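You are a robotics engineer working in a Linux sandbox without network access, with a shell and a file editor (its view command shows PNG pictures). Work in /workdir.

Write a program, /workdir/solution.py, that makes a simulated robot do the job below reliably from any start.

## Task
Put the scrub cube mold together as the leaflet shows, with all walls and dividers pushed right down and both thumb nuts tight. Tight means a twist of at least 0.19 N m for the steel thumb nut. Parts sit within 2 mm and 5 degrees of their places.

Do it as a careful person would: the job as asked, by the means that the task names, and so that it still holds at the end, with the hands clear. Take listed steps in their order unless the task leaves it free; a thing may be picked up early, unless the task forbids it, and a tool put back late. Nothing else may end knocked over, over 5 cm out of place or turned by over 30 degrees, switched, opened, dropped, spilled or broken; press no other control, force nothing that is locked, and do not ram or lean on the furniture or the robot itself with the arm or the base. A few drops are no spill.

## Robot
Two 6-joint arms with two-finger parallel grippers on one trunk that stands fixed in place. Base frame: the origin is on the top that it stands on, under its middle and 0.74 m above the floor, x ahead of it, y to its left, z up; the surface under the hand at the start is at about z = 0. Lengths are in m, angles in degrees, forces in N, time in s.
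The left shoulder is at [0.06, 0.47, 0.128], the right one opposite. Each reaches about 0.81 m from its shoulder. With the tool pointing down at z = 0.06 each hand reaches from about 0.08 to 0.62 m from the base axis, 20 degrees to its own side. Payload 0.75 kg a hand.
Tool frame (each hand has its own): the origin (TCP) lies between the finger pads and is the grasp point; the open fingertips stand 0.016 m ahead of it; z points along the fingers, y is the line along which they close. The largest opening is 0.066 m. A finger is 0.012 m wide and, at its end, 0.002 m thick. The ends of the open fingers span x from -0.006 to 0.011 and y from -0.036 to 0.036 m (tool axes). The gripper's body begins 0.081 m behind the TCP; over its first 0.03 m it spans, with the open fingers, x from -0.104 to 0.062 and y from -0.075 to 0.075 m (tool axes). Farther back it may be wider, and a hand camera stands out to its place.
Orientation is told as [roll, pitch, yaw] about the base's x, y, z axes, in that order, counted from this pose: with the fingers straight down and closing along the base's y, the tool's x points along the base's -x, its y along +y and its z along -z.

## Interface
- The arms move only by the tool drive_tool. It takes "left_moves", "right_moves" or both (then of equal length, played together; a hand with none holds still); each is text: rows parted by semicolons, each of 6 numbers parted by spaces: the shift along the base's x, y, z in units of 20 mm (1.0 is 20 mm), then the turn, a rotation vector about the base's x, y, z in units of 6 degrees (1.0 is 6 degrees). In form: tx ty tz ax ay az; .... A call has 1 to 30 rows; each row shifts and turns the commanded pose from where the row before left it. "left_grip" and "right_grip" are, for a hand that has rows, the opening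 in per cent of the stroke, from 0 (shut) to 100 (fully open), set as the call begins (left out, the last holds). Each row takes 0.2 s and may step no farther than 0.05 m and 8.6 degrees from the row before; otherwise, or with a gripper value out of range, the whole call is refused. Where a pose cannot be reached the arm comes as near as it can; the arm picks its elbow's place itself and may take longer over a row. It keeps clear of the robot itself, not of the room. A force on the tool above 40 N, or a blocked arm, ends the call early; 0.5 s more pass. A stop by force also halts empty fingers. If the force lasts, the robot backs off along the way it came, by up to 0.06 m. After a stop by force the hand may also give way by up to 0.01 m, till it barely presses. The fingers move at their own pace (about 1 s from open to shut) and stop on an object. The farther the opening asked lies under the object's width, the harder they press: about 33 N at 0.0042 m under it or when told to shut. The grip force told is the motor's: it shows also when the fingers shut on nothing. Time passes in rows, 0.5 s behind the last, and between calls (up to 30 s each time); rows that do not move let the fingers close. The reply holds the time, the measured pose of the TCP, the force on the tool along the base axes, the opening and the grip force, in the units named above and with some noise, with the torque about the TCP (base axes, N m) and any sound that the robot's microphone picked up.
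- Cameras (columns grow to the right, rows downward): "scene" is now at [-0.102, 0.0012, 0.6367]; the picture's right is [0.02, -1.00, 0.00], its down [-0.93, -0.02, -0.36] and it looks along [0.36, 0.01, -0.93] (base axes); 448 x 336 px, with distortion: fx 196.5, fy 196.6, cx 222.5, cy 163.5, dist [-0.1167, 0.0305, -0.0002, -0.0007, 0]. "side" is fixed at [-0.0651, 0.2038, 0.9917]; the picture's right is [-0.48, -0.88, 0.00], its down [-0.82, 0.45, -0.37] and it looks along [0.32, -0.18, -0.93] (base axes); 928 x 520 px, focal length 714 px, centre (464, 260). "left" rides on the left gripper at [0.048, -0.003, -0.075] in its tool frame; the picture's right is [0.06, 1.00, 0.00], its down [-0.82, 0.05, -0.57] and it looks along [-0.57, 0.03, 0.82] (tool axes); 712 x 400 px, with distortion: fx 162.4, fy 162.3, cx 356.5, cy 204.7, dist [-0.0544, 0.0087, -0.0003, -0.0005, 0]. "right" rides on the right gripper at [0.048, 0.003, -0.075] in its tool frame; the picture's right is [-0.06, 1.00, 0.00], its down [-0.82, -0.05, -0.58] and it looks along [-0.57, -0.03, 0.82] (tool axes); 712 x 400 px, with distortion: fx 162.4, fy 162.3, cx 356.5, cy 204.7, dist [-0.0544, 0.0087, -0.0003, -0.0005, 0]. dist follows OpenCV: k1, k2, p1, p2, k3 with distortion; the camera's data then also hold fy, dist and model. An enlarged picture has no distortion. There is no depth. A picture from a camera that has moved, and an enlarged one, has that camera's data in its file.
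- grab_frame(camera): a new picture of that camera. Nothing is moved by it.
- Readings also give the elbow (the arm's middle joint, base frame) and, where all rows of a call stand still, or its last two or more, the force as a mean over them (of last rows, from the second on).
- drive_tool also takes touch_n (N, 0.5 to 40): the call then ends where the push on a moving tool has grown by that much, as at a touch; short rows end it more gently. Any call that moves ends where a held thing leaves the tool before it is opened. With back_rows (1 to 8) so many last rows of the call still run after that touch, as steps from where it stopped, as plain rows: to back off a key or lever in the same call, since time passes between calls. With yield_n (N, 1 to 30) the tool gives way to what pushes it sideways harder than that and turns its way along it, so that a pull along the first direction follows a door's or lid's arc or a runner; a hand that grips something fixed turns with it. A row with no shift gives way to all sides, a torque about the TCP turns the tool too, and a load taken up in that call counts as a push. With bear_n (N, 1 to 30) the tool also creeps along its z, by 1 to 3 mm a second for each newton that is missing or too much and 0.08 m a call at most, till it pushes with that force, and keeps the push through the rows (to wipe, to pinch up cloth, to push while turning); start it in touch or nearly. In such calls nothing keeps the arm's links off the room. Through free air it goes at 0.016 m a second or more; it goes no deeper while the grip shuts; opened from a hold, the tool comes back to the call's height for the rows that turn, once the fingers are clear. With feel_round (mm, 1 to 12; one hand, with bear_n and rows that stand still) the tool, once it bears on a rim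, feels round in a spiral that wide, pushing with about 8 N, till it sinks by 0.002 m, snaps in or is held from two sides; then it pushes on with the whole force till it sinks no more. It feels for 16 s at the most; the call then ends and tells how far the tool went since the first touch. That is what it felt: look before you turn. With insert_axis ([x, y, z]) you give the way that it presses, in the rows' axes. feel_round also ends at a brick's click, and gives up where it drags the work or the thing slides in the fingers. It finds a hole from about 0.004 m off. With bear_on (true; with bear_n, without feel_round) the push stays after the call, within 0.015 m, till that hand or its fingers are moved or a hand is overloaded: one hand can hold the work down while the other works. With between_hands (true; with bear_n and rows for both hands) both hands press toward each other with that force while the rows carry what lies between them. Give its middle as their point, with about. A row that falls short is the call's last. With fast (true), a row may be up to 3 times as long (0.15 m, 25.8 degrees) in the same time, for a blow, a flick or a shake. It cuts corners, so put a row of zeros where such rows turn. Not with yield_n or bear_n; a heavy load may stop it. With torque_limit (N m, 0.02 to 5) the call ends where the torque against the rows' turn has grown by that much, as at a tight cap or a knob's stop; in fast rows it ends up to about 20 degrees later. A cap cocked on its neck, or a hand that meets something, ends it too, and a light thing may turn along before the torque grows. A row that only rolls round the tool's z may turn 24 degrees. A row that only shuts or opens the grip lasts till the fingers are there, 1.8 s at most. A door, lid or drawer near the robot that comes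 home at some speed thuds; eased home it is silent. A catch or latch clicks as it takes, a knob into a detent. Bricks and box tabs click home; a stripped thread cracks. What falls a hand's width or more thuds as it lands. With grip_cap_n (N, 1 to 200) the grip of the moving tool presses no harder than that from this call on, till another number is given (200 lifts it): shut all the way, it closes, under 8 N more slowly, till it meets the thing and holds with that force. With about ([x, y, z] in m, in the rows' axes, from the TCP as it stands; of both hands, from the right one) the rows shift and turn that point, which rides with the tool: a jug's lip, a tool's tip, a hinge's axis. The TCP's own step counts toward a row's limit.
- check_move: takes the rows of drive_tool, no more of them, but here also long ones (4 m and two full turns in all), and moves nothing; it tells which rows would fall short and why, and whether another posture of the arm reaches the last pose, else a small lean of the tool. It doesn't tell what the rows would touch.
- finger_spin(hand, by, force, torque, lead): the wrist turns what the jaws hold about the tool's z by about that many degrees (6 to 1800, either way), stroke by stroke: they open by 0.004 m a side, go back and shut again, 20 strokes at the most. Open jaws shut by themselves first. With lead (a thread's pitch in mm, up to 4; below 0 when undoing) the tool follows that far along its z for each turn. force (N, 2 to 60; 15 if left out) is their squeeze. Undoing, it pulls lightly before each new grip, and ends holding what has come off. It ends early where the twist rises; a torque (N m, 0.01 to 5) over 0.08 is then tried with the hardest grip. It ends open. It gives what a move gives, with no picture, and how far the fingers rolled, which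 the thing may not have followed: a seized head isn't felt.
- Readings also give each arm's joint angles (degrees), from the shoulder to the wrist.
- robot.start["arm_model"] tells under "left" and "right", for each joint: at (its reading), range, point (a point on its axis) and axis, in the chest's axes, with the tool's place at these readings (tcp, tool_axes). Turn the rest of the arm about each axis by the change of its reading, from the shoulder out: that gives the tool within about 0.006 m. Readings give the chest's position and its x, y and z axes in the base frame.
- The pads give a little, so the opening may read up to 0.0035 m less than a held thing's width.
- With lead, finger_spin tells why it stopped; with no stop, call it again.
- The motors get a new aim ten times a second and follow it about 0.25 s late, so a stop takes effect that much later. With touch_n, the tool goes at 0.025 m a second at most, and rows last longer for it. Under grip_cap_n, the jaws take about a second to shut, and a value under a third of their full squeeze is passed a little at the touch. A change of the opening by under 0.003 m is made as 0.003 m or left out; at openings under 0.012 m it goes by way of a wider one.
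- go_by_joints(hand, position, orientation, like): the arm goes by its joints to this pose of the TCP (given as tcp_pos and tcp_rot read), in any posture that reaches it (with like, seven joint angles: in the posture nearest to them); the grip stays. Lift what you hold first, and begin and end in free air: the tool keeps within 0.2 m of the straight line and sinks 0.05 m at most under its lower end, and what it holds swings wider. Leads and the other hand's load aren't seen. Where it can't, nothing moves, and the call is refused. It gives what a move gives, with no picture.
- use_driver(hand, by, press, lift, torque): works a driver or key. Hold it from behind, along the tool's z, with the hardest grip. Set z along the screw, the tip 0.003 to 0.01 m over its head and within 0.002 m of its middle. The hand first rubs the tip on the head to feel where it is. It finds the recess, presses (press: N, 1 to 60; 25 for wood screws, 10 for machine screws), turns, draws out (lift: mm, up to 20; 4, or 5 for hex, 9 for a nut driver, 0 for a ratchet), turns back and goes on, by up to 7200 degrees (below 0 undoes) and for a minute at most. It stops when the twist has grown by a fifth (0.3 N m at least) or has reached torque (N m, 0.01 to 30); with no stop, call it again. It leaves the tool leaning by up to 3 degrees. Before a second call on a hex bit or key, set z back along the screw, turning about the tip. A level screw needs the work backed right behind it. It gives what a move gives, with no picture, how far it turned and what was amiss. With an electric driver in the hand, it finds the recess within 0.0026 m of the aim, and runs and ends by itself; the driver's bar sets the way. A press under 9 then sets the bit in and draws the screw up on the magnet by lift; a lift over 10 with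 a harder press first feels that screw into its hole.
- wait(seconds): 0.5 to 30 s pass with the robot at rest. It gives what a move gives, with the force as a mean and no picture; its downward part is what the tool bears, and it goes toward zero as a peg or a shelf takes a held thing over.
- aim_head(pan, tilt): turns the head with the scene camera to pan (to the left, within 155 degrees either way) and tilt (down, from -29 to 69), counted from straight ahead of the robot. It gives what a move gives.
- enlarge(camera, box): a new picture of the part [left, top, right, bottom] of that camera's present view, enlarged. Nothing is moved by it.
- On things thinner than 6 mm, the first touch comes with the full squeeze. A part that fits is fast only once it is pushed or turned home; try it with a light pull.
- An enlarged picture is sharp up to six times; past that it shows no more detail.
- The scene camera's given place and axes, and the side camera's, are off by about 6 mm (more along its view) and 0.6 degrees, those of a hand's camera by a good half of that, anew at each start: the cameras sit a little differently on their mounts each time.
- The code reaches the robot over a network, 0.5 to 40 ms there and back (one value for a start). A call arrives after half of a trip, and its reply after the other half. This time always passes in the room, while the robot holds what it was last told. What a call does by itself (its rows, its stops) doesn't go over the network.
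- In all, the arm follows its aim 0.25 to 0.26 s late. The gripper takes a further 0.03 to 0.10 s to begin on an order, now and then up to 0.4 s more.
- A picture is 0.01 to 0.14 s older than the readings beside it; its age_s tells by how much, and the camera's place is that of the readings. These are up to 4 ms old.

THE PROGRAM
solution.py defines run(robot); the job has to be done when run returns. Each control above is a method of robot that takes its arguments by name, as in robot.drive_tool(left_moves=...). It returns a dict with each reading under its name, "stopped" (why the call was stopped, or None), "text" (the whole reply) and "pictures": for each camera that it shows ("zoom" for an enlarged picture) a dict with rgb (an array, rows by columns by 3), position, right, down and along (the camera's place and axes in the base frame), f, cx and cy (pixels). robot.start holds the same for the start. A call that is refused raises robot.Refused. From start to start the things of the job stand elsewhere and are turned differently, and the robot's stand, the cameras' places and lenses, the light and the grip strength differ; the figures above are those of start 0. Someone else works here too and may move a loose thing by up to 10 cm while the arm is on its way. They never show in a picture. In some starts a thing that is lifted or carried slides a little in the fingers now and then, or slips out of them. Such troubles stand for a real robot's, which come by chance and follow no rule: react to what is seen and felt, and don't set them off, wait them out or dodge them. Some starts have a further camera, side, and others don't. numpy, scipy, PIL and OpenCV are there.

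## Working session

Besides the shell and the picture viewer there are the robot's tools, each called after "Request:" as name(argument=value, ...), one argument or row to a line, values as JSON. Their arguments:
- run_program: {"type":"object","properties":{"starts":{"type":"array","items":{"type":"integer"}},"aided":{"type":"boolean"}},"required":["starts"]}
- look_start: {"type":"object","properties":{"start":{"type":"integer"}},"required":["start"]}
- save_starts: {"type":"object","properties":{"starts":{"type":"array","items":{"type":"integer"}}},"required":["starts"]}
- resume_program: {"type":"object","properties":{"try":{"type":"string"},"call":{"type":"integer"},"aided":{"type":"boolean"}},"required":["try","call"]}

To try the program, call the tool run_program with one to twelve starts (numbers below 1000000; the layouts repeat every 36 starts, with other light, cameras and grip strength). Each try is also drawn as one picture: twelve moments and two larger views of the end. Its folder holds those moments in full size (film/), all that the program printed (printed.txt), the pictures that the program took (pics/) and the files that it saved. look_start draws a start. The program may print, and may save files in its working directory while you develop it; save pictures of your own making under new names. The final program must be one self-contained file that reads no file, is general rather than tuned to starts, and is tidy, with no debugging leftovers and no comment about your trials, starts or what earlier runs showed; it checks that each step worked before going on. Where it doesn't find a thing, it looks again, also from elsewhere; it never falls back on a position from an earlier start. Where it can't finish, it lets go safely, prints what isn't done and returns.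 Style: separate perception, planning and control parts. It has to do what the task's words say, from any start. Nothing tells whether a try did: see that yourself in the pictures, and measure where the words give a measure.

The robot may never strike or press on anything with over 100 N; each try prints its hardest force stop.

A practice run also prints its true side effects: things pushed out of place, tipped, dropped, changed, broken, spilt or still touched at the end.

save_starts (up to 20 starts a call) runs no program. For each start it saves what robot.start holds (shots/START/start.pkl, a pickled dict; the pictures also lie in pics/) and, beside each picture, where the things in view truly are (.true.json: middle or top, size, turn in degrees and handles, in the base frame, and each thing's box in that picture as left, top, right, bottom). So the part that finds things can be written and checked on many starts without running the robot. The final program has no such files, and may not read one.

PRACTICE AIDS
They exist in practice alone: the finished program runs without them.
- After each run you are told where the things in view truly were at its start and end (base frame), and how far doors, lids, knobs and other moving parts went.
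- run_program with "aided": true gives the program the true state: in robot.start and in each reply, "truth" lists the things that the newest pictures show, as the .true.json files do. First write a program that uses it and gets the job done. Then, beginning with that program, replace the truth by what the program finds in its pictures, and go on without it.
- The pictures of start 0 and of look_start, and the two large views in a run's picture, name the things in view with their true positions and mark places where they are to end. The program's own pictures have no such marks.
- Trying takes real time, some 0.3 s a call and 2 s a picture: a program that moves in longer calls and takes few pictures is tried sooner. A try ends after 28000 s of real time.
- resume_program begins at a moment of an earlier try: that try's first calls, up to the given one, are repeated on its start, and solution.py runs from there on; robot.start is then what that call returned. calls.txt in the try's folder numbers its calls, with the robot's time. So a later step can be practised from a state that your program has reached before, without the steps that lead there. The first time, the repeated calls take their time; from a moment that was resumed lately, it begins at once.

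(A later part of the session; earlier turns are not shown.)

```bash
cd /workdir && sed -n 411,880p solution.py
```

```text
CONFIRMED = 0.68      # the share of its edges by which a thing counts as seen


class View:
    """An enlarged (pinhole) picture and the pose of its camera."""

    def __init__(self, picture, at=None):
        self.image = cv2.GaussianBlur(np.asarray(picture["rgb"], np.float32), (0, 0), 0.7)
        self.whiteness = cv2.erode(self.image.min(2), np.ones((3, 3)))
        self.f, self.centre = picture["f"], np.array([picture["cx"], picture["cy"]])
        self.pose = camera_pose(picture) if at is None else at
        self.size = np.array(self.image.shape[1::-1])

    def project(self, points):
        local = apply(inverse(self.pose), points)
        depth = np.maximum(local[..., 2], 1e-3)
        return local[..., :2] / depth[..., None] * self.f + self.centre, depth

    def shows(self, pixels, margin=3):
        return np.all((pixels >= margin) & (pixels <= self.size - 1 - margin), axis=-1)

    def colours(self, pixels):
        """Colours at a two-dimensional array of pixels."""
        return cv2.remap(self.image, pixels.astype(np.float32), None, cv2.INTER_LINEAR,
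                         borderMode=cv2.BORDER_REPLICATE)


def values_at(view, image, points):
    """The values of a one-channel image where the view shows the points."""
    return map_coordinates(image, view.project(points)[0].T[::-1], order=1, mode="nearest")


def base_colour(view, base):
    """The colour of the bare base's top, which is too dark to be washed out."""
    points = apply(base.pose, [(x * MM, y * MM, 0.015) for x in range(-90, 91, 15) for y in (-66, 66)])
    return np.median(view.colours(view.project(points)[0][None])[0], axis=0)


def colour_cast(view, base):
    """How much too strong the view's red, green and blue are."""
    colour = base_colour(view, base)
    return colour / colour[1] / SLATE_TINT


def camera_pose(picture):
    axes = np.array([picture["right"], picture["down"], picture["along"]], float).T
    return pose(picture["position"], turn(turn_vector(axes)))


def enlarged(robot, camera, lens, points, most=5.0):
    """A new view through the lens, enlarged to take in points given in the camera's frame."""
    size = np.array(np.shape(lens["rgb"])[1::-1])
    flat = np.clip(points[:, :2] / np.maximum(points[:, 2:], 1e-3), -1.6, 1.6)
    k1, k2 = lens.get("dist", (0, 0))[:2]
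    squared = (flat ** 2).sum(1, keepdims=True)
    pixels = np.clip(flat * (1 + k1 * squared + k2 * squared ** 2) * lens["f"] + [lens["cx"], lens["cy"]], 0, size)
    half = size / 2 * np.clip(np.max((np.ptp(pixels, axis=0) + 12) / size), 1 / most, 0.8)
    centre = np.clip((pixels.min(0) + pixels.max(0)) / 2, half, size - half)
    box = [round(float(edge), 2) for edge in (*(centre - half), *(centre + half))]
    return View(robot.enlarge(camera=camera, box=box)["pictures"]["zoom"])


def hidden(eye, points, body, margin):
    """Which points the body, grown by margin, hides from the eye. What is right by the eye hides nothing."""
    to_body = inverse(body.pose)
    eye = apply(to_body, eye)
    rays = apply(to_body, points) - eye
    nearest = 0.03 / np.linalg.norm(rays, axis=1, keepdims=True)
    result = np.zeros(len(points), bool)
    for solid in body.shape.solids:
        rate = rays @ solid[:, :3].T
        rate[np.abs(rate) < 1e-12] = 1e-12
        crossing = (margin - solid[:, 3] - solid[:, :3] @ eye) / rate
        enter = np.where(rate < 0, np.maximum(crossing, nearest), nearest).max(1)
        leave = np.where(rate > 0, crossing, 1).min(1)
        result |= enter < leave
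    return result


def edges_facing(body, eye):
    """Ends, outward direction (zero on a crease) and paint of the edges turned to the eye.
    Seen at a glancing angle, a divider's face only mirrors what is behind it."""
    shape, eye = body.shape, apply(inverse(body.pose), eye)
    a, b, first, second = shape.edges.transpose(1, 0, 2)
    sight = unit(eye - (a + b) / 2)
    facing_first, facing_second = (sight * first).sum(1), (sight * second).sum(1)
    outward = np.where((facing_first * facing_second < 0)[:, None], first + second, 0)
    paints = np.array([PAINT_NAMES.index(paint) for paint in shape.paints])
    upward = second @ body.pose[2, :3]
    paints[(paints == STEEL) & (upward < 0.8)] = MIRROR
    outward[paints == HOLE] = np.cross(unit(b - a), second)[paints == HOLE]
    unseen_from_aside = (paints == HOLE) | (paints == MIRROR) & (upward < -0.8)
    in_sight = np.maximum(facing_first * ~unseen_from_aside, facing_second) > (0.15 if shape.thin else 0.05)
    edges = [np.c_[a, b, outward, paints][in_sight]]
    for centre, radius, low, high, paint in shape.rods:
        toward = (eye - centre) * [1, 1, 0]
        for side in (1, -1) if norm(toward) > 1.5 * radius else ():
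            out = turn(Z * side * np.arccos(radius / norm(toward))) @ unit(toward)
            foot = centre + out * radius
            edges.append([np.r_[foot + Z * low, foot + Z * high, out, PAINT_NAMES.index(paint)]])
    a, b, outward, paints = np.split(np.concatenate(edges), [3, 6, 9], axis=1)
    return apply(body.pose, a), apply(body.pose, b), outward @ body.pose[:3, :3].T, paints[:, 0].astype(int)


class Probes:
    """Points on the edges that a view should show, each with the edges found across it."""
    CHOICES = 5

    def __init__(self, view, bodies, others, reach):
        self.view = view
        self.place(bodies, others)
        if len(self.points):
            self.search(int(reach))
        else:
            self.offsets = self.weights = np.zeros((0, self.CHOICES))

    def along_edges(self, body, owner):
        a, b, outward, paints = edges_facing(body, self.view.pose[:3, 3])
        fractions = np.linspace(0, 1, 33)
        pixels, depth = self.view.project(a[:, None] + fractions[:, None] * (b - a)[:, None])
        inside = self.view.shows(pixels, -60) & (depth > 0.02)
        lengths = np.linalg.norm(np.diff(pixels, axis=1), axis=2) * (inside[:, 1:] & inside[:, :-1])
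        total = lengths.sum(1)
        rounded = np.isin(paints, ROUND_RIMS)
        counts = np.where(rounded, total > 1, np.round(0.85 * np.sqrt(total)) * (total > 4)).astype(int)
        edge = np.repeat(np.arange(len(a)), counts)
        rank = np.arange(len(edge)) - (counts.cumsum() - counts)[edge]
        way = (total.cumsum() - total)[edge] + (rank + 0.5) * total[edge] / counts[edge]
        share = np.interp(way, np.r_[0, lengths.cumsum()], np.arange(lengths.size + 1) / 32) - edge
        points = a[edge] + share[:, None] * (b - a)[edge]
        return np.c_[points, unit(b - a)[edge], outward[edge], paints[edge], np.full(len(edge), owner)]

    def place(self, bodies, others):
        view = self.view
        rows = np.concatenate([self.along_edges(body, owner) for owner, body in enumerate(bodies)])
        rows = rows[view.shows(view.project(rows[:, :3])[0], 4)]
        for body in list(others) + list(bodies):
            rows = rows[~hidden(view.pose[:3, 3], rows[:, :3], body, MM if body in others else -0.05 * MM)]
        self.points = rows[:, :3]
        self.paints, self.owners = rows[:, 9].astype(int), rows[:, 10].astype(int)
        self.washed_out = np.isin(self.paints, LIGHT_PAINTS) & (values_at(view, view.whiteness, self.points) > 232)
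        self.pixels, depth = view.project(self.points)
        along = unit(view.project(self.points + rows[:, 3:6] * 1e-4)[0] - self.pixels)
        self.normals = along[:, ::-1] * [1, -1]
        slant = -((self.pixels - self.view.centre) * self.normals).sum(1) / view.f
        self.rates = np.c_[self.normals, slant] @ view.pose[:3, :3].T * (view.f / depth)[:, None]
        outward = (self.rates * rows[:, 6:9]).sum(1)
        self.on_outline = outward != 0
        self.normals[outward < 0] *= -1
        self.rates[outward < 0] *= -1

    def search(self, reach):
        steps = np.arange(-reach - 4, reach + 5)
        line = self.pixels[:, None] + steps[:, None] * self.normals[:, None]
        along = (self.normals[:, ::-1] * [1, -1])[:, None]
        colour = sum(self.view.colours(line + along * k) for k in (-2, -0.7, 0.7, 2)) / 4
        change = np.zeros(colour.shape[:2])
        change[:, 1:-1] = np.linalg.norm(colour[:, 2:] - colour[:, :-2], axis=2)
        before, at, after = change[:, 3:-5], change[:, 4:-4], change[:, 5:-3]
        peak = (at > before) & (at >= after) & self.view.shows(line[:, 4:-4], 2)
        offsets = steps[4:-4] + 0.5 * (before - after) / np.minimum(before - 2 * at + after, -1e-6)
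        sharp = at - 0.7 * np.minimum(change[:, 1:-7], change[:, 7:-1])
        strength = np.maximum(sharp, 0) / (colour[:, 4:-4].mean(2) + 60)
        weights = peak * strength ** 2 / (strength ** 2 + 0.06 ** 2)
        best = np.argsort(-weights, axis=1)[:, :2 * self.CHOICES]
        row = np.arange(len(best))[:, None]
        weights = weights[row, best] * self.paint_match(colour[row, best + 2], colour[row, best + 6])
        offsets = np.where(weights > 0, offsets[row, best], 0)
        best = np.argsort(-weights, axis=1)[:, :self.CHOICES]
        self.offsets, self.weights = offsets[row, best], weights[row, best]

    def paint_match(self, inner, outer):
        inner, outer = (likeness(colour, PAINT_RANGES[self.paints, None]) for colour in (inner, outer))
        match = np.where(self.on_outline[:, None], inner * (1 - 0.4 * outer), 0.8 * np.maximum(inner, outer))
        return 0.1 + 0.9 * match

    def jacobian(self, pivot):
        return np.c_[self.rates, np.cross(self.points - pivot, self.rates)]


class Freedom:
    """A rigid motion about pivot, likely within root, that some views and bodies may share."""

    def __init__(self, members, pivot, root):
        self.members, self.pivot, self.root = list(members), np.array(pivot), root


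def on_surface(bodies, shift_mm, turn_deg, tilt_deg=0.0):
    """The freedom to slide together on a level surface."""
    return Freedom(bodies, bodies[0].centre, spread([shift_mm, shift_mm, 0], [tilt_deg, tilt_deg, turn_deg]))


class Match:
    """One guess of how views and bodies have moved, and how well the pictures bear it out.
    The state holds six numbers for each freedom, then one for how far outlines seem swollen."""

    def __init__(self, views, bodies, others, freedoms, state, reach):
        self.bodies, self.freedoms, self.state = bodies, freedoms, state
        self.moved = {thing: copy.copy(thing) for thing in views + bodies + others}
        steps = [freedom.root @ part for freedom, part in zip(freedoms, state[:-1].reshape(-1, 6))]
        for freedom, step in zip(freedoms, steps):
            for member in freedom.members:
                self.moved[member].pose = motion(step, freedom.pivot) @ self.moved[member].pose
        shown, hiding = ([self.moved[body] for body in group] for group in (bodies, others))
        self.found = shown[0]
        self.probes = [Probes(self.moved[view], shown, hiding, reach) for view in views]
        self.rates = np.block([[self.rate(view, probes, freedom, step) for freedom, step in zip(freedoms, steps)]
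                               + [0.4 * probes.on_outline[:, None]] for view, probes in zip(views, self.probes)])
        self.offsets = np.concatenate([p.offsets for p in self.probes]) - self.rates[:, -1:] * state[-1]
        self.weights = np.concatenate([p.weights for p in self.probes])
        self.owners = np.concatenate([p.owners for p in self.probes])
        self.count = len(self.owners)
        self.agreement = self.nearness(state[None], 1.2)[0].max(1)
        self.support = self.support_of(*bodies)
        self.score = self.agreement.sum() - 0.15 * self.count - 0.5 * state @ state

    def rate(self, view, probes, freedom, step):
        sense = np.array([(body in freedom.members) - (view in freedom.members) for body in self.bodies])
        return probes.jacobian(freedom.pivot + step[:3]) @ freedom.root * sense[probes.owners, None]

    def nearness(self, states, blur):
        misses = self.offsets - ((states - self.state) @ self.rates.T)[..., None]
        return self.weights * np.exp(-0.5 * np.minimum((misses / blur) ** 2, 40))

    def scores(self, states, blur):
        return self.nearness(states, blur).max(2).sum(1) - 0.5 * (states ** 2).sum(1)

    def improved(self, states, blurs):
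        """Expectation maximisation of several states at once, on the edges found here."""
        for blur in blurs:
            shares = self.nearness(states, blur)
            shares /= shares.sum(2, keepdims=True) + 0.25
            trust, pull = shares.sum(2), (shares * self.offsets).sum(2)
            noise = max(blur, 1.4) ** 2
            normal = (self.rates.T * trust[:, None]) @ self.rates / noise + np.eye(len(self.state))
            right = pull @ self.rates / noise - self.state
            states = self.state + np.linalg.solve(normal, right[..., None])[..., 0]
        return states

    def promising(self, reach, count):
        """The few best distinct states within reach, from a broad search."""
        blur = max(1.5, reach / 8)
        states = np.random.default_rng(0).normal(size=(int(50 * reach), len(self.state))) * 1.15
        states[0] = states[:, -1] = 0
        scores = np.concatenate([self.scores(chunk, blur) for chunk in np.array_split(states, 16)])
        states = self.improved(states[np.argsort(-scores)[:24]], np.geomspace(blur, 1.2, 7))
        scores = self.scores(states, 1.3)
        chosen = []
        for index in np.argsort(-scores):
            apart = all(np.percentile(np.abs(self.rates @ (states[index] - s)), 90) > 2 for s in chosen)
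            if apart and (not chosen or scores[index] > 0.7 * scores.max()):
                chosen.append(states[index])
        return chosen[:count]

    def support_of(self, *bodies):
        """The share of these bodies' edges in view that the pictures confirm. Glare speaks little against an edge."""
        mine = np.isin(self.owners, [self.bodies.index(body) for body in bodies])
        least = 0.6 * np.concatenate([p.washed_out for p in self.probes])
        return float(np.clip(self.agreement / 0.35, least, 1)[mine].sum() / max(mine.sum(), 12))

    def covariance(self, freedom):
        information = (self.rates.T * np.minimum(2 * self.agreement, 1)) @ self.rates + np.eye(len(self.state))
        first = 6 * self.freedoms.index(freedom)
        return freedom.root @ np.linalg.inv(information)[first:first + 6, first:first + 6] @ freedom.root.T

    def adopt(self):
        for thing, moved in self.moved.items():
            thing.pose = moved.pose


def match_edges(views, bodies, others, freedoms, guesses=3):
    """The motions within the freedoms that lay the bodies on the pictures; others only hide."""
    def at(state, reach):
        return Match(views, bodies, others, freedoms, state, reach)

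    first = at(np.zeros(6 * len(freedoms) + 1), 5)
    if first.count < 8:
        return first
    reach = float(np.clip(2.8 * np.percentile(np.linalg.norm(first.rates, axis=1), 85), 6, 70))
    results = []
    for state in at(first.state, reach).promising(reach, guesses) if guesses else [first.state]:
        for near, blurs in ((8, (2.5, 1.8, 1.3, 1.0)), (5, (1.2, 0.9, 0.7, 0.7))):
            state = at(state, near).improved(state[None], blurs)[0]
        results.append(at(state, 5))
    return max(results, key=lambda result: result.score)


def first_confirmed(matches, good=0.8):
    """Adopts the first good match, or else the best one if it is confirmed."""
    best = None
    for match in matches:
        if best is None or match.support > best.support + 0.02:
            best = match
        if best.support > good:
            break
    if best.support > CONFIRMED:
        best.adopt()
    return best.support > CONFIRMED


# ======================================================================
# Perception: finding things with the scene camera
# ======================================================================

WORK_AREA = ((-0.1, 0.62), (-0.5, 0.65))
ON_ITS_SIDE = turn(X * np.pi / 2)


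def outline_contrast(view, painted, centres, half_axes, margin):
    """For boxes at the centres: how much more of the paint lies just inside their outlines than just outside."""
    pixels, depth = view.project(centres)
    spans = view.project(centres[:, None] + half_axes)[0] - pixels[:, None]
    normals = unit(spans[..., ::-1] * [1, -1])
    middles = np.sign((normals @ spans.transpose(0, 2, 1)).round(6)) @ spans
    rim = middles[:, :, None] + np.linspace(-0.8, 0.8, 5)[:, None] * spans[:, :, None]
    outward = (normals * (margin * view.f / depth)[:, None, None])[:, :, None]
    contrast = 0
    for side, sense in itertools.product((1, -1), repeat=2):
        spots = (pixels[:, None, None] + side * (rim - sense * outward)).reshape(len(centres), -1, 2)
        contrast += sense * cv2.remap(painted, spots.astype(np.float32), None, cv2.INTER_LINEAR)
    weights = np.sqrt(np.linalg.norm(spans, axis=2))
    return (contrast.reshape(-1, 3, 5).mean(2) * weights).sum(1) / (2 * weights.sum(1))


def table_grid(spacing):
    return np.stack(np.meshgrid(*(np.arange(*span, spacing) for span in WORK_AREA), [0.0]), -1).reshape(-1, 3)


def board_colour(view, base):
    around = apply(base.pose, np.c_[circle(0, 0, 0.115, 24), np.zeros(24)])
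    return np.percentile(view.colours(view.project(around)[0][None])[0], 70, axis=0)


def paint_map(view, shape, board_rgb):
    """How like the shape's paint each pixel is. Where red is at the end of its scale, there may be more of it."""
    redder = view.image * (1 + (view.image > 0.98 * view.image.max((0, 1))) * np.float32([0.2, 0, 0]))
    return np.max([likeness((image + 20) / (board_rgb + 20) * 220 - 20, ranges) for image in (view.image, redder)
                   for ranges in BALANCED_PAINTS[shape]], axis=0).astype(np.float32) ** 4


def dimmed(view, painted, bodies, share):
    """The paint, with only that share of it left where known bodies are seen."""
    shares = np.ones_like(painted)
    for body in bodies:
        cv2.fillConvexPoly(shares, cv2.convexHull(view.project(body.corners())[0].astype(np.int32)), share)
    return shares * painted


def paint_around(view, painted, points, radius):
    pixels, depth = view.project(points)
    around = cv2.GaussianBlur(painted, (0, 0), radius * view.f / np.median(depth))
    return values_at(view, around, points) * view.shows(pixels)


def most_painted(view, painted, points, radius, most):
    """Indices of the points that have the most paint around them."""
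    amount = paint_around(view, painted, points, radius)
    return np.argsort(-amount)[:np.clip(np.sum(amount > 0.12), 1, most)]


def paint_patches(view, painted, size, rests, ground, count):
    """The likeliest poses of a box of that size and paint, resting on the ground in one of the given ways."""
    margin, found = 0.035 * size[0], []
    yaws = np.arange(0, 180, 4) * DEG
    for rest in rests:
        centres = ground(table_grid(margin)) + Z * (np.abs(rest[2]) @ size / 2)
        centres = centres[most_painted(view, painted, centres, 0.3 * np.median(size), 5500)]
        rotations = [turn(Z * yaw) @ rest for yaw in yaws]
        scores = np.array([outline_contrast(view, painted, centres, (r * size / 2).T, margin) for r in rotations])
        for _ in range(count):
            yaw, spot = np.unravel_index(scores.argmax(), scores.shape)
            found.append((scores[yaw, spot], pose(centres[spot], rotations[yaw])))
            scores[:, np.all(np.abs((centres - centres[spot]) @ rotations[yaw]) < size / 2 + 0.012, axis=1)] = 0
    return [at for score, at in sorted(found, key=lambda entry: -entry[0])[:count] if score > 0.15]


def base_guesses(view, painted, size_mm, above_foot_mm):
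    """Poses of the base on the board, from the paint of a slab of it."""
    size, low = np.array(size_mm) * MM, above_foot_mm * MM
    patches = paint_patches(view, painted, size, [np.eye(3)], lambda grid: grid + Z * (BOARD.size[2] + low), 3)
    return [shifted(at, -Z * (low + size[2] / 2)) for at in patches]


def best_spots(points, scores, count):
    """The points with the highest scores, a nut's width apart."""
    for _ in range(count):
        spot = points[scores.argmax()]
        scores = scores * (np.linalg.norm(points - spot, axis=1) > 0.022)
        yield spot


def nut_guesses(paints, kit, count):
    """Poses of nuts, from spots that the views show darker than all round them, best with the paint there."""
    tops, scores = kit.ground(table_grid(2 * MM)) + Z * NUT.size[2], 0
    for view, painted in paints.items():
        brightness = view.image.mean(2) + 20
        ring = [tops + [x, y, 0] for x, y in circle(0, 0, 5.5 * MM, 8)]
        darkness = 1 - values_at(view, brightness, tops) / np.min([values_at(view, brightness, r) for r in ring], 0)
        paint = np.sort([values_at(view, painted, r) for r in ring], axis=0)[:3].mean(0)
        scores = scores + np.clip(darkness, 0, 0.3) * (0.3 + paint)
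    return [pose(top - Z * NUT.size[2] / 2) for top in best_spots(tops, scores, count)]


def rolled_nut_guesses(views, kit, count):
    """Poses of nuts on their rims, from spots where the views show many corners."""
    centres, scores = kit.ground(table_grid(2 * MM)) + Z * NUT.size[0] / 2, 0
    for view in views:
        corners = np.sqrt(np.clip(cv2.cornerMinEigenVal(np.log(view.image.mean(2) + 20), 5), 0, 0.08 ** 2))
        scores = scores + paint_around(view, dimmed(view, corners, kit.bodies(), 0.5), centres, 0.006)
    spots = best_spots(centres, scores * kit.board.covers(centres, 0.06), count)
    return [pose(spot, turn(Z * yaw * DEG) @ ON_ITS_SIDE) for spot in spots for yaw in range(0, 180, 20)]


def tumbled_guesses(paints, size, board, count):
    """Poses of a box that lies anyhow over the board, from its paint in several views, by a random search."""
    def scores(centres, rotations, margin):
        half_axes = (rotations * size / 2).transpose(0, 2, 1)
        return sum(outline_contrast(view, painted, centres, half_axes, margin) for view, painted in paints.items())

    random, grid, kept, tries = np.random.default_rng(0), table_grid(0.008), 200, 30
    grid = np.concatenate([grid[board.covers(grid, 0.02)] + Z * height for height in np.arange(0.01, 0.1, 0.008)])
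    chances = sum(paint_around(view, painted, grid, 0.012) for view, painted in paints.items()) ** 4 + 1e-9
    centres = random.choice(grid, 30000, p=chances / chances.sum())
    rotations = Rotation.from_quat(random.normal(size=(len(centres), 4))).as_matrix()
    best = np.argsort(-scores(centres, rotations, 0.01))[:kept]
    for scale in np.geomspace(1, 0.15, 16):
        steps = random.normal(size=(kept, tries, 6)) * np.linspace(0, scale, tries)[:, None]
        centres = (centres[best, None] + 0.012 * steps[..., :3]).reshape(-1, 3)
        rotations = np.repeat(rotations[best], tries, 0) @ turn(steps[..., 3:].reshape(-1, 3) * [0.6, 0.25, 0.25])
        fits = scores(centres, rotations, 0.002 + 0.006 * scale)
        best = np.arange(kept) * tries + fits.reshape(kept, tries).argmax(1)
    found = []
    for index in best[np.argsort(-fits[best])]:
        at = pose(centres[index], rotations[index] @ turn(X * np.pi * (rotations[index][2, 2] < 0)))
        if all(np.abs(np.diag(apart)).min() < np.cos(14 * DEG) or norm(apart[:3, 3]) > 0.012
               for apart in (inverse(other) @ at for other in found)):
            found.append(at)
    return found[:count]


def part_guesses(paints, overview, shape, kit, count):
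    """Poses at which to look for so many parts, the likeliest first."""
    if shape is NUT:
        rolled = rolled_nut_guesses(paints, kit, count + 1) if len(paints) > 1 else []
        return rolled + nut_guesses(paints, kit, 2 * count + 6)
    alike = [body for body in kit.bodies() if body.shape is shape or (shape, body.shape) == (SHORT_WALL, LONG_WALL)]
    unknown = dimmed(overview, paints[overview], alike, 0)
    level = paint_patches(overview, unknown, shape.size, [np.eye(3), ON_ITS_SIDE], kit.ground, 2 * count + 6)
    if len(paints) == 1:
        return level
    paints = {view: dimmed(view, painted, alike, 0.5) for view, painted in paints.items()}
    return tumbled_guesses(paints, shape.size, kit.board, 4 + 3 * count) + level


def board_guesses(view, painted, base):
    """Poses of the board, with its y toward its far edge: squarely under the base, or where its paint is."""
    painted = cv2.morphologyEx(painted, cv2.MORPH_OPEN, np.ones((5, 5)))
    painted = cv2.morphologyEx(np.pad(painted, 40), cv2.MORPH_CLOSE, np.ones((71, 71)))[40:-40, 40:-40]
    patches = paint_patches(view, painted, BOARD.size, [np.eye(3)], lambda grid: grid, 1)
    tops = [base.pose] + [shifted(at, Z * BOARD.size[2] / 2) for at in patches]
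    return [at @ flat_pose(x, y, 0, np.pi * (at[0, 1] < 0))
            for at in tops for x, y in itertools.product((0, 0.033, -0.033), repeat=2)]


def on_mount(views, base, tilt_deg=0.0):
    """The freedom of the head's camera to be nearer to the base or farther than told, and tilted about it."""
    freedom = Freedom(views, base.centre, spread(0, [tilt_deg, tilt_deg, 0]))
    freedom.root[:3, 2] = 0.012 * unit(views[0].pose[:3, 3] - base.centre)
    return freedom
```

```bash
cd /workdir && sed -n 881,1410p solution.py
```

```text
class Survey:
    """Finds the kit from the head: by colour in a wide picture, then by edges in close ones."""
    AIMS = ((15, 62), (45, 66), (-20, 62))

    def __init__(self, robot):
        self.robot, self.correction, self.cast = robot, np.eye(4), np.ones(3)
        self.aim = self.lens = self.board_rgb = None

    def picture(self, points, most=6.0):
        view = enlarged(self.robot, "scene", self.lens, apply(inverse(camera_pose(self.lens)), points), most)
        view.pose = view.pose @ self.correction
        view.image /= self.cast
        return view

    def overviews(self):
        """A wide picture from one aim of the head after another."""
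        for aim in self.AIMS:
            if aim != self.aim:
                self.robot.aim_head(pan=aim[0], tilt=aim[1])
                self.aim, self.lens = aim, self.robot.grab_frame(camera="scene")["pictures"]["scene"]
            yield self.picture(apply(camera_pose(self.lens), [Z]), 1.7)

    def painted(self, view, shape):
        return paint_map(view, shape, self.board_rgb)

    def find_kit(self):
        """Finds the base by its bright liner, the board under it, and by them the camera's true height and tilt."""
        for overview in self.overviews():
            for at in base_guesses(overview, (overview.image.min(2) / 255) ** 2, (176, 101, 1), 18.5):
                base = Body(BASE, at)
                views = [overview, self.picture(base.corners(), 5)]
                if first_confirmed([match_edges(views, [base], [], [on_surface([base], 6, 3), on_mount(views, base)])]):
                    self.learn_colours(views, base)
                    board = self.find_board(base, overview)
                    if board and self.correct_camera(views, base, board):
                        return Kit(base, board)
        return None

    def learn_colours(self, views, base):
        cast = colour_cast(views[-1], base)
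        self.cast *= cast
        for view in views:
            view.image /= cast
        self.board_rgb = base_colour(views[-1], base) * MAPLE_OVER_SLATE

    def find_board(self, base, overview):
        boards = [Body(BOARD, at) for at in board_guesses(overview, self.painted(overview, BOARD), base)]
        matches = [match_edges([overview], [board], [], [on_surface([board], 14, 2.5)]) for board in boards]
        return max(matches, key=lambda match: match.support).found if matches else None

    def correct_camera(self, views, base, board):
        freedoms = [on_mount(views, base, 0.8), on_surface([base], 1, 0.4), on_surface([board], 3, 0.5)]
        match = match_edges(views, [base, board], [], freedoms)
        if match.support_of(board) < 0.6:
            return False
        match.adopt()
        self.correction = inverse(camera_pose(self.lens)) @ views[0].pose
        return True

    def find_mold(self, kit):
        """Finds the base again, with all that sits in it."""
        mold, last = kit.mold(), kit.base.pose
        for overview in self.overviews():
            for at in [last] + base_guesses(overview, self.painted(overview, BASE), (200, 160, 15), 0):
                move = at @ flat_pose(0, 0, 0, np.pi * (at[:3, 0] @ last[:3, 0] < 0)) @ inverse(last)
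                twins = [Body(body.shape, move @ body.pose) for body in mold]
                view = self.picture(twins[0].corners(), 5)
                if first_confirmed([match_edges([view], twins, [], [on_surface(twins, 6, 3)])]):
                    for body, twin in zip(mold, twins):
                        body.pose = twin.pose
                    first_confirmed([match_edges([overview], [kit.board], mold, [on_surface([kit.board], 3, 1)])])
                    return True
        return False

    def examine(self, shape, guess, kit, hand_views):
        """The best match of the part near the guess: resting level or not, and either way round."""
        view, matches = self.picture(Body(shape, guess).corners()), []
        others = [*kit.bodies(), *hand_views.values()]
        on_edge, axes = shape.thin and guess[2, 2] > 0.99, turn(Z * heading(guess[:3, 0]))
        level = spread([3, 3, 0.3], [1.2 if on_edge else 0.2, 0.2, 3], axes)
        free = spread(3, [1.2 if on_edge else 5, 5, 5], axes)
        free[:3, 2] = 0.012 * unit(view.pose[:3, 3] - guess[:3, 3])
        for flip, root in itertools.product(mistakable_turns(Body(shape, guess)), (level, free)):
            part = Body(shape, guess @ flip)
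            match = match_edges([view, *hand_views], [part], others, [Freedom([part], part.centre, root)])
            sunk = max(body.depths(match.found.corners()).max() for body in [kit.board, *kit.mold()])
            unusual = int(root is free) + (part.pose[2, 2] < -0.5) + 3 * max(sunk / MM - 1, 0)
            matches.append((match.support - 0.03 * unusual, match))
        return max(matches, key=lambda entry: entry[0])[1]

    def find_parts(self, kit, shape, count, hints, hand_views):
        """Finds that many loose parts of a shape anew; hints are poses worth a look.
        With the hands' views it also finds a part that has tumbled on the board."""
        earlier = [part for part in kit.loose if part.shape is shape]
        kit.loose = [part for part in kit.loose if part not in earlier]
        matches, found = [], []
        for overview in self.overviews():
            paints = {view: paint_map(view, shape, board_colour(view, kit.base)) for view in hand_views}
            paints[overview] = self.painted(overview, shape)
            guesses = [*hints, *part_guesses(paints, overview, shape, kit, count)]
            for tried, guess in enumerate(guesses, 1):
                matches.append(self.examine(shape, guess, kit, hand_views))
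                found = distinct_parts(matches, kit)[:count]
                if tried >= max(len(guesses) - 6, 2 * count) and len(found) == count and found[-1].support > 0.8:
                    break
            if len(found) == count:
                break
            hand_views = {}
        kit.loose += [likelier_way_up(match.found, kit.board, earlier) for match in found]


def likelier_way_up(part, board, earlier):
    """A short wall on its side looks the same either way up. It is taken to point as it did
    before it fell or, if that is not known, to have fallen away from the board."""
    top = part.pose[:3, 2]
    if part.shape is SHORT_WALL and abs(top[2]) < 0.7:
        before = min(earlier, key=lambda other: norm(other.centre - part.centre), default=None)
        if (part.pose[:3, 0] @ before.pose[:3, 0] if before else top @ (part.centre - board.centre)) < 0:
            part.pose = part.pose @ pose(rotation=turn(Y * np.pi))
    return part


def distinct_parts(matches, kit):
    """The confirmed matches, best first, leaving out those that would stand in a better one or in a placed part."""
    found, taken = [], list(kit.placed)
    for match in sorted(matches, key=lambda candidate: -candidate.support):
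        part = match.found
        room = part.shape.size / 2 + 0.008
        clashes = [np.all(np.abs(apply(inverse(a.pose), b.centre)) < room)
                   for other in taken if other.shape is part.shape for a, b in ((part, other), (other, part))]
        if match.support > CONFIRMED + 0.04 and match.count > 24 and not any(clashes):
            found.append(match)
            taken.append(part)
    return found


# ======================================================================
# Perception: close looks with the hands' cameras
# ======================================================================

def wide_view(arm):
    return arm.picture(apply(arm.hand, [(0.085, 0, 0.04), (-0.1, 0, 0)]))


def measure_fingers(arm):
    """Corrects the camera's place on the hand by where it sees the fingertips."""
    shape = finger_shape(arm.opening)
    view = arm.picture(apply(arm.hand, shape.edges[:, 0]), 3)
    fingers = Body(shape, arm.hand)
    loose = Freedom([fingers], fingers.centre, spread([2.5, 2.5, 4], 0.3, view.pose[:3, :3]))
    match = match_edges([view], [fingers], [], [loose])
    if match.support > CONFIRMED:
        arm.mount = inverse(match.moved[fingers].pose) @ view.pose
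    return match.support > CONFIRMED


def measure_hand(arm, kit):
    """Tells the arm where its hand is against the base and the board, and what cast its camera has."""
    view, hand = wide_view(arm), arm.body()
    hand_loose = Freedom([view, hand], hand.centre, arm.calibration.doubt(arm.joints))
    match = match_edges([view], [kit.base, kit.board], kit.loose + [hand],
                        [hand_loose, on_surface([kit.board], 0.3, 0.05)])
    if match.support > CONFIRMED:
        match.adopt()
        arm.calibration.learn(arm.joints, hand.pose, match.covariance(hand_loose))
        arm.cast *= colour_cast(view, kit.base) ** (1 / len(arm.calibration.sightings))


def squared(hold):
    """The hold nearest to this one in which the part lies flat between the pads."""
    across = hold[:3, np.argmax(np.abs(hold[1, :3]))]
    hold = motion(np.r_[0, 0, 0, np.cross(across * np.sign(across[1]), Y)], PAD) @ hold
    return shifted(hold, -Y * hold[1, 3])


def side_views(watchers, hands, kit, part):
    """Other cameras' views of a part over the mold, as far as the mold confirms where those cameras are."""
    def confirmed(view):
        return first_confirmed(match_edges([view], kit.mold(), kit.loose + hands,
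                                           [Freedom([view], kit.base.centre, spread(shift, 0.4))]) for shift in (3, 8))

    views = [watcher.picture(np.concatenate([kit.base.corners(), part.corners()]), 6) for watcher in watchers]
    return list(filter(confirmed, views))


def board_views(arms, kit):
    """The hands' views of the whole board, each with the hand that hides some of it."""
    return {view: Body(hand_shape(arm.opening), view.pose @ inverse(arm.mount))
            for arm in arms for view in side_views([arm], [arm.body()], kit, kit.board)}


def measure_hold(arm, kit, views):
    """Measures how the part sits in the fingers; it may have slid or swivelled."""
    hand, part = arm.body(), arm.part
    pad, axes = apply(hand.pose, PAD), hand.pose[:3, :3]

    def fit(doubt_mm, sunk_mm=0, swivel_deg=0):
        slip = motion(np.r_[-Z * sunk_mm * MM, axes[:, 1] * swivel_deg * DEG], pad)
        part.pose = slip @ hand.pose @ arm.steady_hold
        root = spread([doubt_mm, 0.5, doubt_mm], [0.7, 1.3 * doubt_mm, 0.6], axes)
        return match_edges(views, [part], [hand, *kit.placed], [Freedom([part], pad, root)])

    best = fit(0.7)
    for sunk, swivel in ((0, 0), (7, 0), (14, 0), (0, 12), (0, -12), (0, 26), (0, -26)):
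        if best.support < (0.82 if swivel else 0.9 if sunk else 0.96):
            slid = fit(3.5, sunk, swivel)
            best = slid if slid.support > best.support + 0.04 else best
    if best.support > CONFIRMED:
        arm.hold = inverse(hand.pose) @ best.found.pose
        change = step_between(arm.steady_hold, squared(arm.hold))
        if norm(change[:3]) > 1.2 * MM or norm(change[3:]) > 1.2 * DEG:
            arm.steady_hold = squared(arm.hold)
    arm.load()
    return best.support > CONFIRMED


def measure_mold(arm, kit, view):
    """Measures the mold, with all that sits in it, against the hand."""
    hand, mold = arm.body(), kit.mold()
    others = kit.loose + [hand]
    set_level(mold, kit.board.centre[2], hand.centre)
    return first_confirmed(
        match_edges([view], mold, others, [Freedom(mold, hand.centre, spread([shift, shift, 0.9], [0.3, 0.3, angle]))])
        for shift, angle in ((1, 0.4), (4, 3)))


def measure_play(arm, kit, view):
    """Measures where each placed part sits within its play."""
    for part, place in kit.placed.items():
        part.pose = kit.base.pose @ place
    mold = kit.mold()
    freedoms = [on_surface([part], 0.35, 0.12, 0.1) for part in kit.placed]
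    freedoms.append(Freedom(mold, arm.hand[:3, 3], spread(0.5, 0.2)))
    match = match_edges([view], mold, kit.loose + [arm.body()], freedoms, guesses=0)
    match.adopt()
    return match


def close_view(arm, part, margin):
    return arm.picture(np.concatenate([part.corners() + side * margin for side in (X, -X, Y, -Y)]), 4)


def match_part(views, part, others, shift_mm, turn_deg):
    """shift_mm and turn_deg are the doubts along the part's own axes."""
    root = spread(shift_mm, turn_deg, part.pose[:3, :3])
    return match_edges(views, [part], others, [Freedom([part], part.centre, root)])


def measure_part(views, part, others, shift_mm, turn_deg):
    return first_confirmed(match_part(views, part, others, np.multiply(shift_mm, scale), np.multiply(turn_deg, scale))
                           for scale in (1, 2))


def is_other_way_round(views, part, others):
    """Whether a half turn of the part fits the views clearly better; if so, its pose is put right."""
    turned = [Body(part.shape, part.pose @ flip) for flip in mistakable_turns(part)]
    matches = [match_part(views, body, others, 2.5, 2) for body in turned]
    best = max(matches, key=lambda match: match.support)
    if best.support < max(matches[0].support + 0.06, CONFIRMED):
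        return False
    part.pose = best.found.pose
    return True


# ======================================================================
# Planning: the leaflet's steps, and how each part is taken
# ======================================================================

class Step:
    """A step of the leaflet, in mm: the part's places on the base, the heights above them
    at which it can catch on something, and where it is pinched."""

    def __init__(self, shape, places, height, ledges, grip_at, grip_depth):
        self.shape, self.ledges = shape, np.array(ledges) * MM
        self.entry = self.ledges[0]
        self.places = [flat_pose(x * MM, y * MM, height * MM, yaw * DEG) for x, y, yaw in places]
        self.grip_points, self.grip_depth = [X * x * MM + Z * shape.size[2] / 2 for x in grip_at], grip_depth * MM
        self.in_grooves = shape not in (LONG_WALL, NUT)

    def free_places(self, kit):
        return [place for place in self.places
                if not any(np.allclose(place[:3, 3], seat[:3, 3]) for seat in kit.placed.values())]

    def has_entered(self, part, seat):
        """Whether the part is on its stud or in its grooves, on the way down to the seat."""
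        offset = inverse(seat) @ part.pose
        in_line = offset[2, 2] > np.cos(12 * DEG) and (self.shape is NUT or offset[0, 0] > np.cos(12 * DEG))
        higher_end = offset[2, 3] + abs(offset[2, 0]) * self.shape.size[0] / 2
        return in_line and norm(offset[:2, 3]) < 5 * MM and higher_end < self.entry - 3 * MM


STEPS = [
    Step(LONG_WALL, [(0, 63, 0), (0, -63, 180)], 35.5, (52.5, 40, 4, 0), [17.5, -17.5], 16),
    Step(SHORT_WALL, [(74.5, 0, -90), (-74.5, 0, 90)], 37.5, (36, 0), [0, -35, 35], 16),
    Step(NUT, [(17.5, 66, 0), (-17.5, -66, 0)], 63.5, (12.5, 5.5), [0], 6),
    Step(LONG_DIVIDER, [(0, 17.5, 0), (0, -17.5, 0)], 41.5, (36, 0), [-13, 13], 15),
    Step(SHORT_DIVIDER, [(35, 0, 90), (0, 0, 90), (-35, 0, 90)], 41.5, (36, 22, 0), [0], 15),
]
HAND_OUTLINE = np.array([(-125, 22, -110), (-125, -22, -110), (-102, 22, -83), (-102, -22, -83), (62, 0, -75),
                         *itertools.product((-30, 30), (-77, 77), [-76])]) * MM
FINGER_SECTIONS = np.array([(16, 2, -2, 9), (12, 3, -3, 10), (0, 9, -8, 12), (-10, 13, -12, 14), (-20, 17, -16, 16),
                            (-30, 21, -20, 20), (-42, 28, -30, 28)]) * MM      # z, thickness, back, front
FULL_REACH = 0.597
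NUT_IN_HAND = np.array([1.0, 0, 13.5]) * MM      # on the pads, and close to the wrist's axis
HANDS_APART = 0.039                              # along a part that both hands hold


def same_looks(shape):
    """The turns about its upright axis that leave a part as it was."""
    count = {NUT: 12, LONG_DIVIDER: 2, SHORT_DIVIDER: 2}.get(shape, 1)
    return [flat_pose(0, 0, 0, 2 * np.pi * k / count) for k in range(count)]


def quarters_fallen(part):
    """By how many quarter turns about its length the part's z would come to point most nearly up."""
    return round(np.arctan2(-part.pose[2, 1], part.pose[2, 2]) / (np.pi / 2))


def resting_turn(part):
    return pose(rotation=turn(X * quarters_fallen(part) * np.pi / 2))


def pinch(point, depth, yaw, lean=0.0, pad=PAD):
    """The pose of a hand whose pads reach that deep past a point on a part's top."""
    return downward(point, yaw) @ pose(rotation=turn(Y * lean)) @ pose(Z * depth - pad)


def pinches(point, depth, narrow=False):
    """Poses of the hand, with their costs, whose tapering fingers pass a part's top evenly about the point.
    Leaning lengthens the reach; in a narrow place the fingers then have to pinch less deep."""
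    for yaw, lean in itertools.product((0, np.pi), range(-35, 31, 5)):
        less = narrow * max(abs(lean + 5) - 25, 0) * 0.4 * MM
        hand = pinch(point - X * np.cos(yaw) * 1.3 * MM, depth - less, yaw, lean * DEG)
        yield hand, (lean / (14 if lean > 0 else 10)) ** 2


def grips(step, point):
    """Poses of the hand in the part's frame by which it can be put in, with their costs."""
    if step.shape is NUT:
        return [(pinch(point, step.grip_depth, yaw * DEG, 0, NUT_IN_HAND), 0) for yaw in range(0, 360, 15)]
    off_centre = norm(point - step.grip_points[0]) > 0.03
    narrow = step.shape is SHORT_DIVIDER or off_centre
    return [(grip, cost + 3 * off_centre) for grip, cost in pinches(point, step.grip_depth, narrow)]


def pinched_width(shape, grip):
    return shape.size[np.argmax(np.abs(grip[:3, 1]))]


def opening_for(width):
    return width + (0.02 if width < 0.03 else 0.014)


def finger_room(width):
    """Points of the room that the fingers need to open round that width and close on it, section by section."""
    return np.array([[(x, side * y, z) for x in np.linspace(back, front, 7)
                      for y in np.linspace(width / 2 + 2 * MM, opening_for(width) / 2 + thick, 5)]
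                     for side in (1, -1) for z, thick, back, front in FINGER_SECTIONS])


def posture_cost(arm, kit, hand, outline=HAND_OUTLINE):
    """How awkward a pose of the hand is: arm stretched, joints near their ends, hand near the leaflet
    or so near the arm's own foot or the head's post that the robot holds it back."""
    stretch = arm.stretch(hand)
    if stretch > FULL_REACH:
        return np.inf
    joints = arm.joints_for(hand)
    room = np.minimum(joints - arm.chain.limits[:, 0], arm.chain.limits[:, 1] - joints).min()
    if room < 4 * DEG or norm(step_between(arm.calibration.hand(joints), hand)) > 1e-3:
        return np.inf
    _, y, z = apply(inverse(kit.board.pose) @ hand, outline).T
    near_leaflet = (y - BOARD.size[1] / 2 - 0.4 * z).max()
    x, y, z = (apply(arm.chain.forward(joints)[0], outline) - arm.chain.points[1]).T
    near_foot = (np.interp(z, [-0.028, 0.007], [0.137, 0.09]) - np.hypot(x, y)).max()
    near_post = 0.06 - np.linalg.norm(apply(hand, outline)[:, :2], axis=1).min()
    excess = np.maximum([stretch - 0.555, near_leaflet, near_foot, near_post], 0) / [0.018, 0.005, 0.004, 0.015]
    return excess @ excess + (10 * DEG / room) ** 2


def taking_cost(arm, kit, part, grip):
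    """How awkward it is to take the part where it is, with what would be in the open hand's way
    and how like the grip is to those that have been tried there."""
    hand, fingers = part.pose @ grip, finger_room(pinched_width(part.shape, grip))
    outline = np.concatenate([*fingers, HAND_OUTLINE])
    around = [kit.board, Body(RACK, kit.board.pose), *kit.bodies(but=[part])]
    depths = np.max([body.depths(apply(hand, outline)) for body in around], axis=0)
    deepest = np.maximum.reduceat(depths, np.arange(0, len(outline), fingers.shape[1]))
    hits = np.clip(deepest / MM + 1, 0, 5).sum()
    changes = [step_between(hand, tried) / np.repeat([0.02, 25 * DEG], 3) for tried in arm.tried_grips]
    repeats = sum(4 * np.exp(-change @ change) for change in changes)
    tips = fingers[fingers[..., 2] > -0.025]
    return posture_cost(arm, kit, shifted(hand, Z * 0.012), np.r_[tips, HAND_OUTLINE]) + hits + repeats


class Offer:
    """How one arm takes up a fallen part, and the pose in which it holds it out to the other arm."""

    def __init__(self, grip=None, meeting=None, cost=np.inf):
        self.grip, self.meeting, self.cost = grip, meeting, cost


def giving_grips(part, x, side):
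    """Grips from above on a fallen part, with their costs, that do not lean away from that side.
    A shallow one serves where something lies beside the part."""
    resting = resting_turn(part)
    height = np.abs(resting[:3, 2]) @ part.shape.size
    for most, extra in ((0.016, 0), (0.001, 4)):
        for grip, cost in pinches(X * x + Z * height / 2, np.clip(height - 4 * MM, 0, most)):
            if side * grip[0, 2] < 0.01 and abs(grip[0, 2]) < 25 * min(height, most):
                yield resting @ grip, cost + extra


def best_offer(giver, kit, part, free_point, side):
    """The giver pinches the part to one side of the point that it leaves free."""
    quarters, best, x = abs(quarters_fallen(part)), Offer(), free_point[0] + side * HANDS_APART
    if abs(x) > part.shape.size[0] / 2 - 0.012:
        return best
    tipped = pose((0.26, 0, 0.09 + 0.05 * quarters), turn(X * giver.sign * quarters * np.pi / 4))
    for meeting in (tipped, tipped @ flat_pose(0, 0, 0, np.pi)):
        if (meeting @ resting_turn(part))[1, 2] * giver.sign > 0.5:
            for grip, cost in giving_grips(part, x, side):
                cost += taking_cost(giver, kit, part, grip) + posture_cost(giver, kit, meeting @ grip)
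                cost += (x / 0.05) ** 2
                best = Offer(grip, meeting, cost) if cost < best.cost else best
    return best


def nut_offer(giver, kit, nut):
    """The giver pinches a fallen nut from beside or below its rim."""
    best = Offer()
    for spin, angle, yaw in itertools.product(same_looks(NUT), range(90, 181, 15), (90, -90)):
        half_way = pose(rotation=turn(-X * giver.sign * angle * DEG / 2))
        grip = spin @ half_way @ half_way @ pinch(np.zeros(3), 2.5 * MM, yaw * DEG)
        meeting = pose((0.26, 0, 0.25)) @ inverse(spin @ half_way)
        slant = norm((nut.pose @ grip)[:3, 2] + Z)
        if slant < 20 * DEG:
            cost = taking_cost(giver, kit, nut, grip) + posture_cost(giver, kit, meeting @ grip)
            cost += 2 * slant + (1 - grip[2, 0]) * (1 - grip[2, 2])
            best = Offer(grip, meeting, cost) if cost < best.cost else best
    return best


def takings(arm, other, kit, step, part):
    """The ways in which the arm can come to hold the part: grip, cost and the other arm's offer if one is needed."""
    if part.shape is NUT and part.pose[2, 2] < 0.7:
        offer = nut_offer(other, kit, part)
        for grip, _ in grips(step, step.grip_points[0]):
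            if offer.cost < np.inf and abs(grip[:3, 1] @ offer.grip[:3, 1]) < 0.1:
                yield grip, offer.cost + posture_cost(arm, kit, offer.meeting @ grip), offer
        return
    for point in step.grip_points:
        if not quarters_fallen(part):
            yield from ((grip, cost + taking_cost(arm, kit, part, grip), None) for grip, cost in grips(step, point))
            continue
        for side in (1, -1):
            offer = best_offer(other, kit, part, point, side)
            for grip, cost in grips(step, point):
                if offer.cost < np.inf and side * grip[0, 2] > -0.01:
                    yield grip, cost + offer.cost + posture_cost(arm, kit, offer.meeting @ grip), offer


def spare_place(arm, kit, part, grip):
    """A free place on the table, in front of the board and in reach of both arms, to stand the part on."""
    def cost(at):
        return taking_cost(arm, kit, Body(part.shape, at), grip) + abs(at[1, 3] - 0.05) * 10 + sum(
            Body(part.shape, at).covers(body.corners(), 0.01).sum() for body in kit.bodies(but=[part]))

    middle = apply(inverse(kit.board.pose), X * 0.12)[0]
    y, z = -BOARD.size[1] / 2 - 0.03, part.shape.size[2] / 2 - BOARD.size[2]
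    return min((kit.board.pose @ flat_pose(middle + x, y, z, yaw)
                for x in (-0.1, -0.05, 0, 0.05) for yaw in (0, np.pi)), key=cost)


class Move:
    """Which arm takes which part, how, and to which seat. Without a seat, it is only stood on a spare place."""

    def __init__(self, step, part, seat, arm=None, grip=None, offer=None, cost=np.inf):
        self.step, self.part, self.seat = step, part, seat
        self.arm, self.grip, self.offer, self.cost = arm, grip, offer, cost


def best_moves(arms, kit, step, part):
    """The easiest move of the part to each of the free places."""
    ways = [(arm, *way) for arm, other in (arms, arms[::-1]) for way in takings(arm, other, kit, step, part)]
    ways.sort(key=lambda way: way[2])
    for place in step.free_places(kit):
        best, seats = Move(step, part, place), [place @ spin for spin in same_looks(step.shape)]
        entered = [seat for seat in seats if step.has_entered(part, kit.base.pose @ seat)]
        if ways and not entered and not part.shape.thin:
            arm, grip, cost, offer = ways[0]
            best = Move(step, part, None, arm, grip, offer, cost + (8 if offer else 60))
        for (arm, grip, cost, offer), seat in itertools.product(ways, entered or seats):
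            if cost < best.cost:
                cost += posture_cost(arm, kit, shifted(kit.base.pose @ seat @ grip, Z * (step.entry + 0.016)))
                best = Move(step, part, seat, arm, grip, offer, cost) if cost < best.cost else best
        best.cost -= 500 * bool(entered)
        yield best


def next_move(arms, kit, step):
    """The first move of the easiest way to share out the step's loose parts. What lies on the mold goes first,
    and walls go first to the outer places, which only one arm reaches."""
    def rank(move):
        outward = 0 if step.shape.thin or move.seat is None else abs((kit.base.pose @ move.seat)[1, 3])
        on_mold = kit.base.covers(move.part.corners()).mean() ** 0.25
        return move.cost - 200 * on_mold - 50 * outward

    moves = [list(best_moves(arms, kit, step, part)) for part in kit.loose if part.shape is step.shape]
    shares = ([options[place] for options, place in zip(moves, order)]
              for order in itertools.permutations(range(len(step.free_places(kit)))))
    share = min(shares, key=lambda chosen: sum(min(move.cost, 1e3) for move in chosen))
    return min((move for move in share if move.cost < np.inf), key=rank, default=None)


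def seat_of(move, kit):
    """Where the part belongs now: parts in grooves follow the walls that take their ends."""
    seat = kit.base.pose @ move.seat
    if not move.step.in_grooves:
        return seat
    half, shifts = move.part.shape.size[0] / 2, []
    walls = [part for part in kit.placed if part.shape in (LONG_WALL, SHORT_WALL)]
    for end in apply(seat, [-X * half, X * half]):
        in_wall = {wall: apply(inverse(kit.base.pose @ kit.placed[wall]), end) for wall in walls
                   if abs(wall.pose[:3, 0] @ seat[:3, 0]) < 0.5}
        wall = min(in_wall, key=lambda candidate: abs(in_wall[candidate][1]))
        shifts.append((apply(wall.pose, in_wall[wall]) - end) @ seat[:3, :3])
    return seat @ flat_pose(*np.mean(shifts, axis=0)[:2], 0, (shifts[1][1] - shifts[0][1]) / (2 * half))
```

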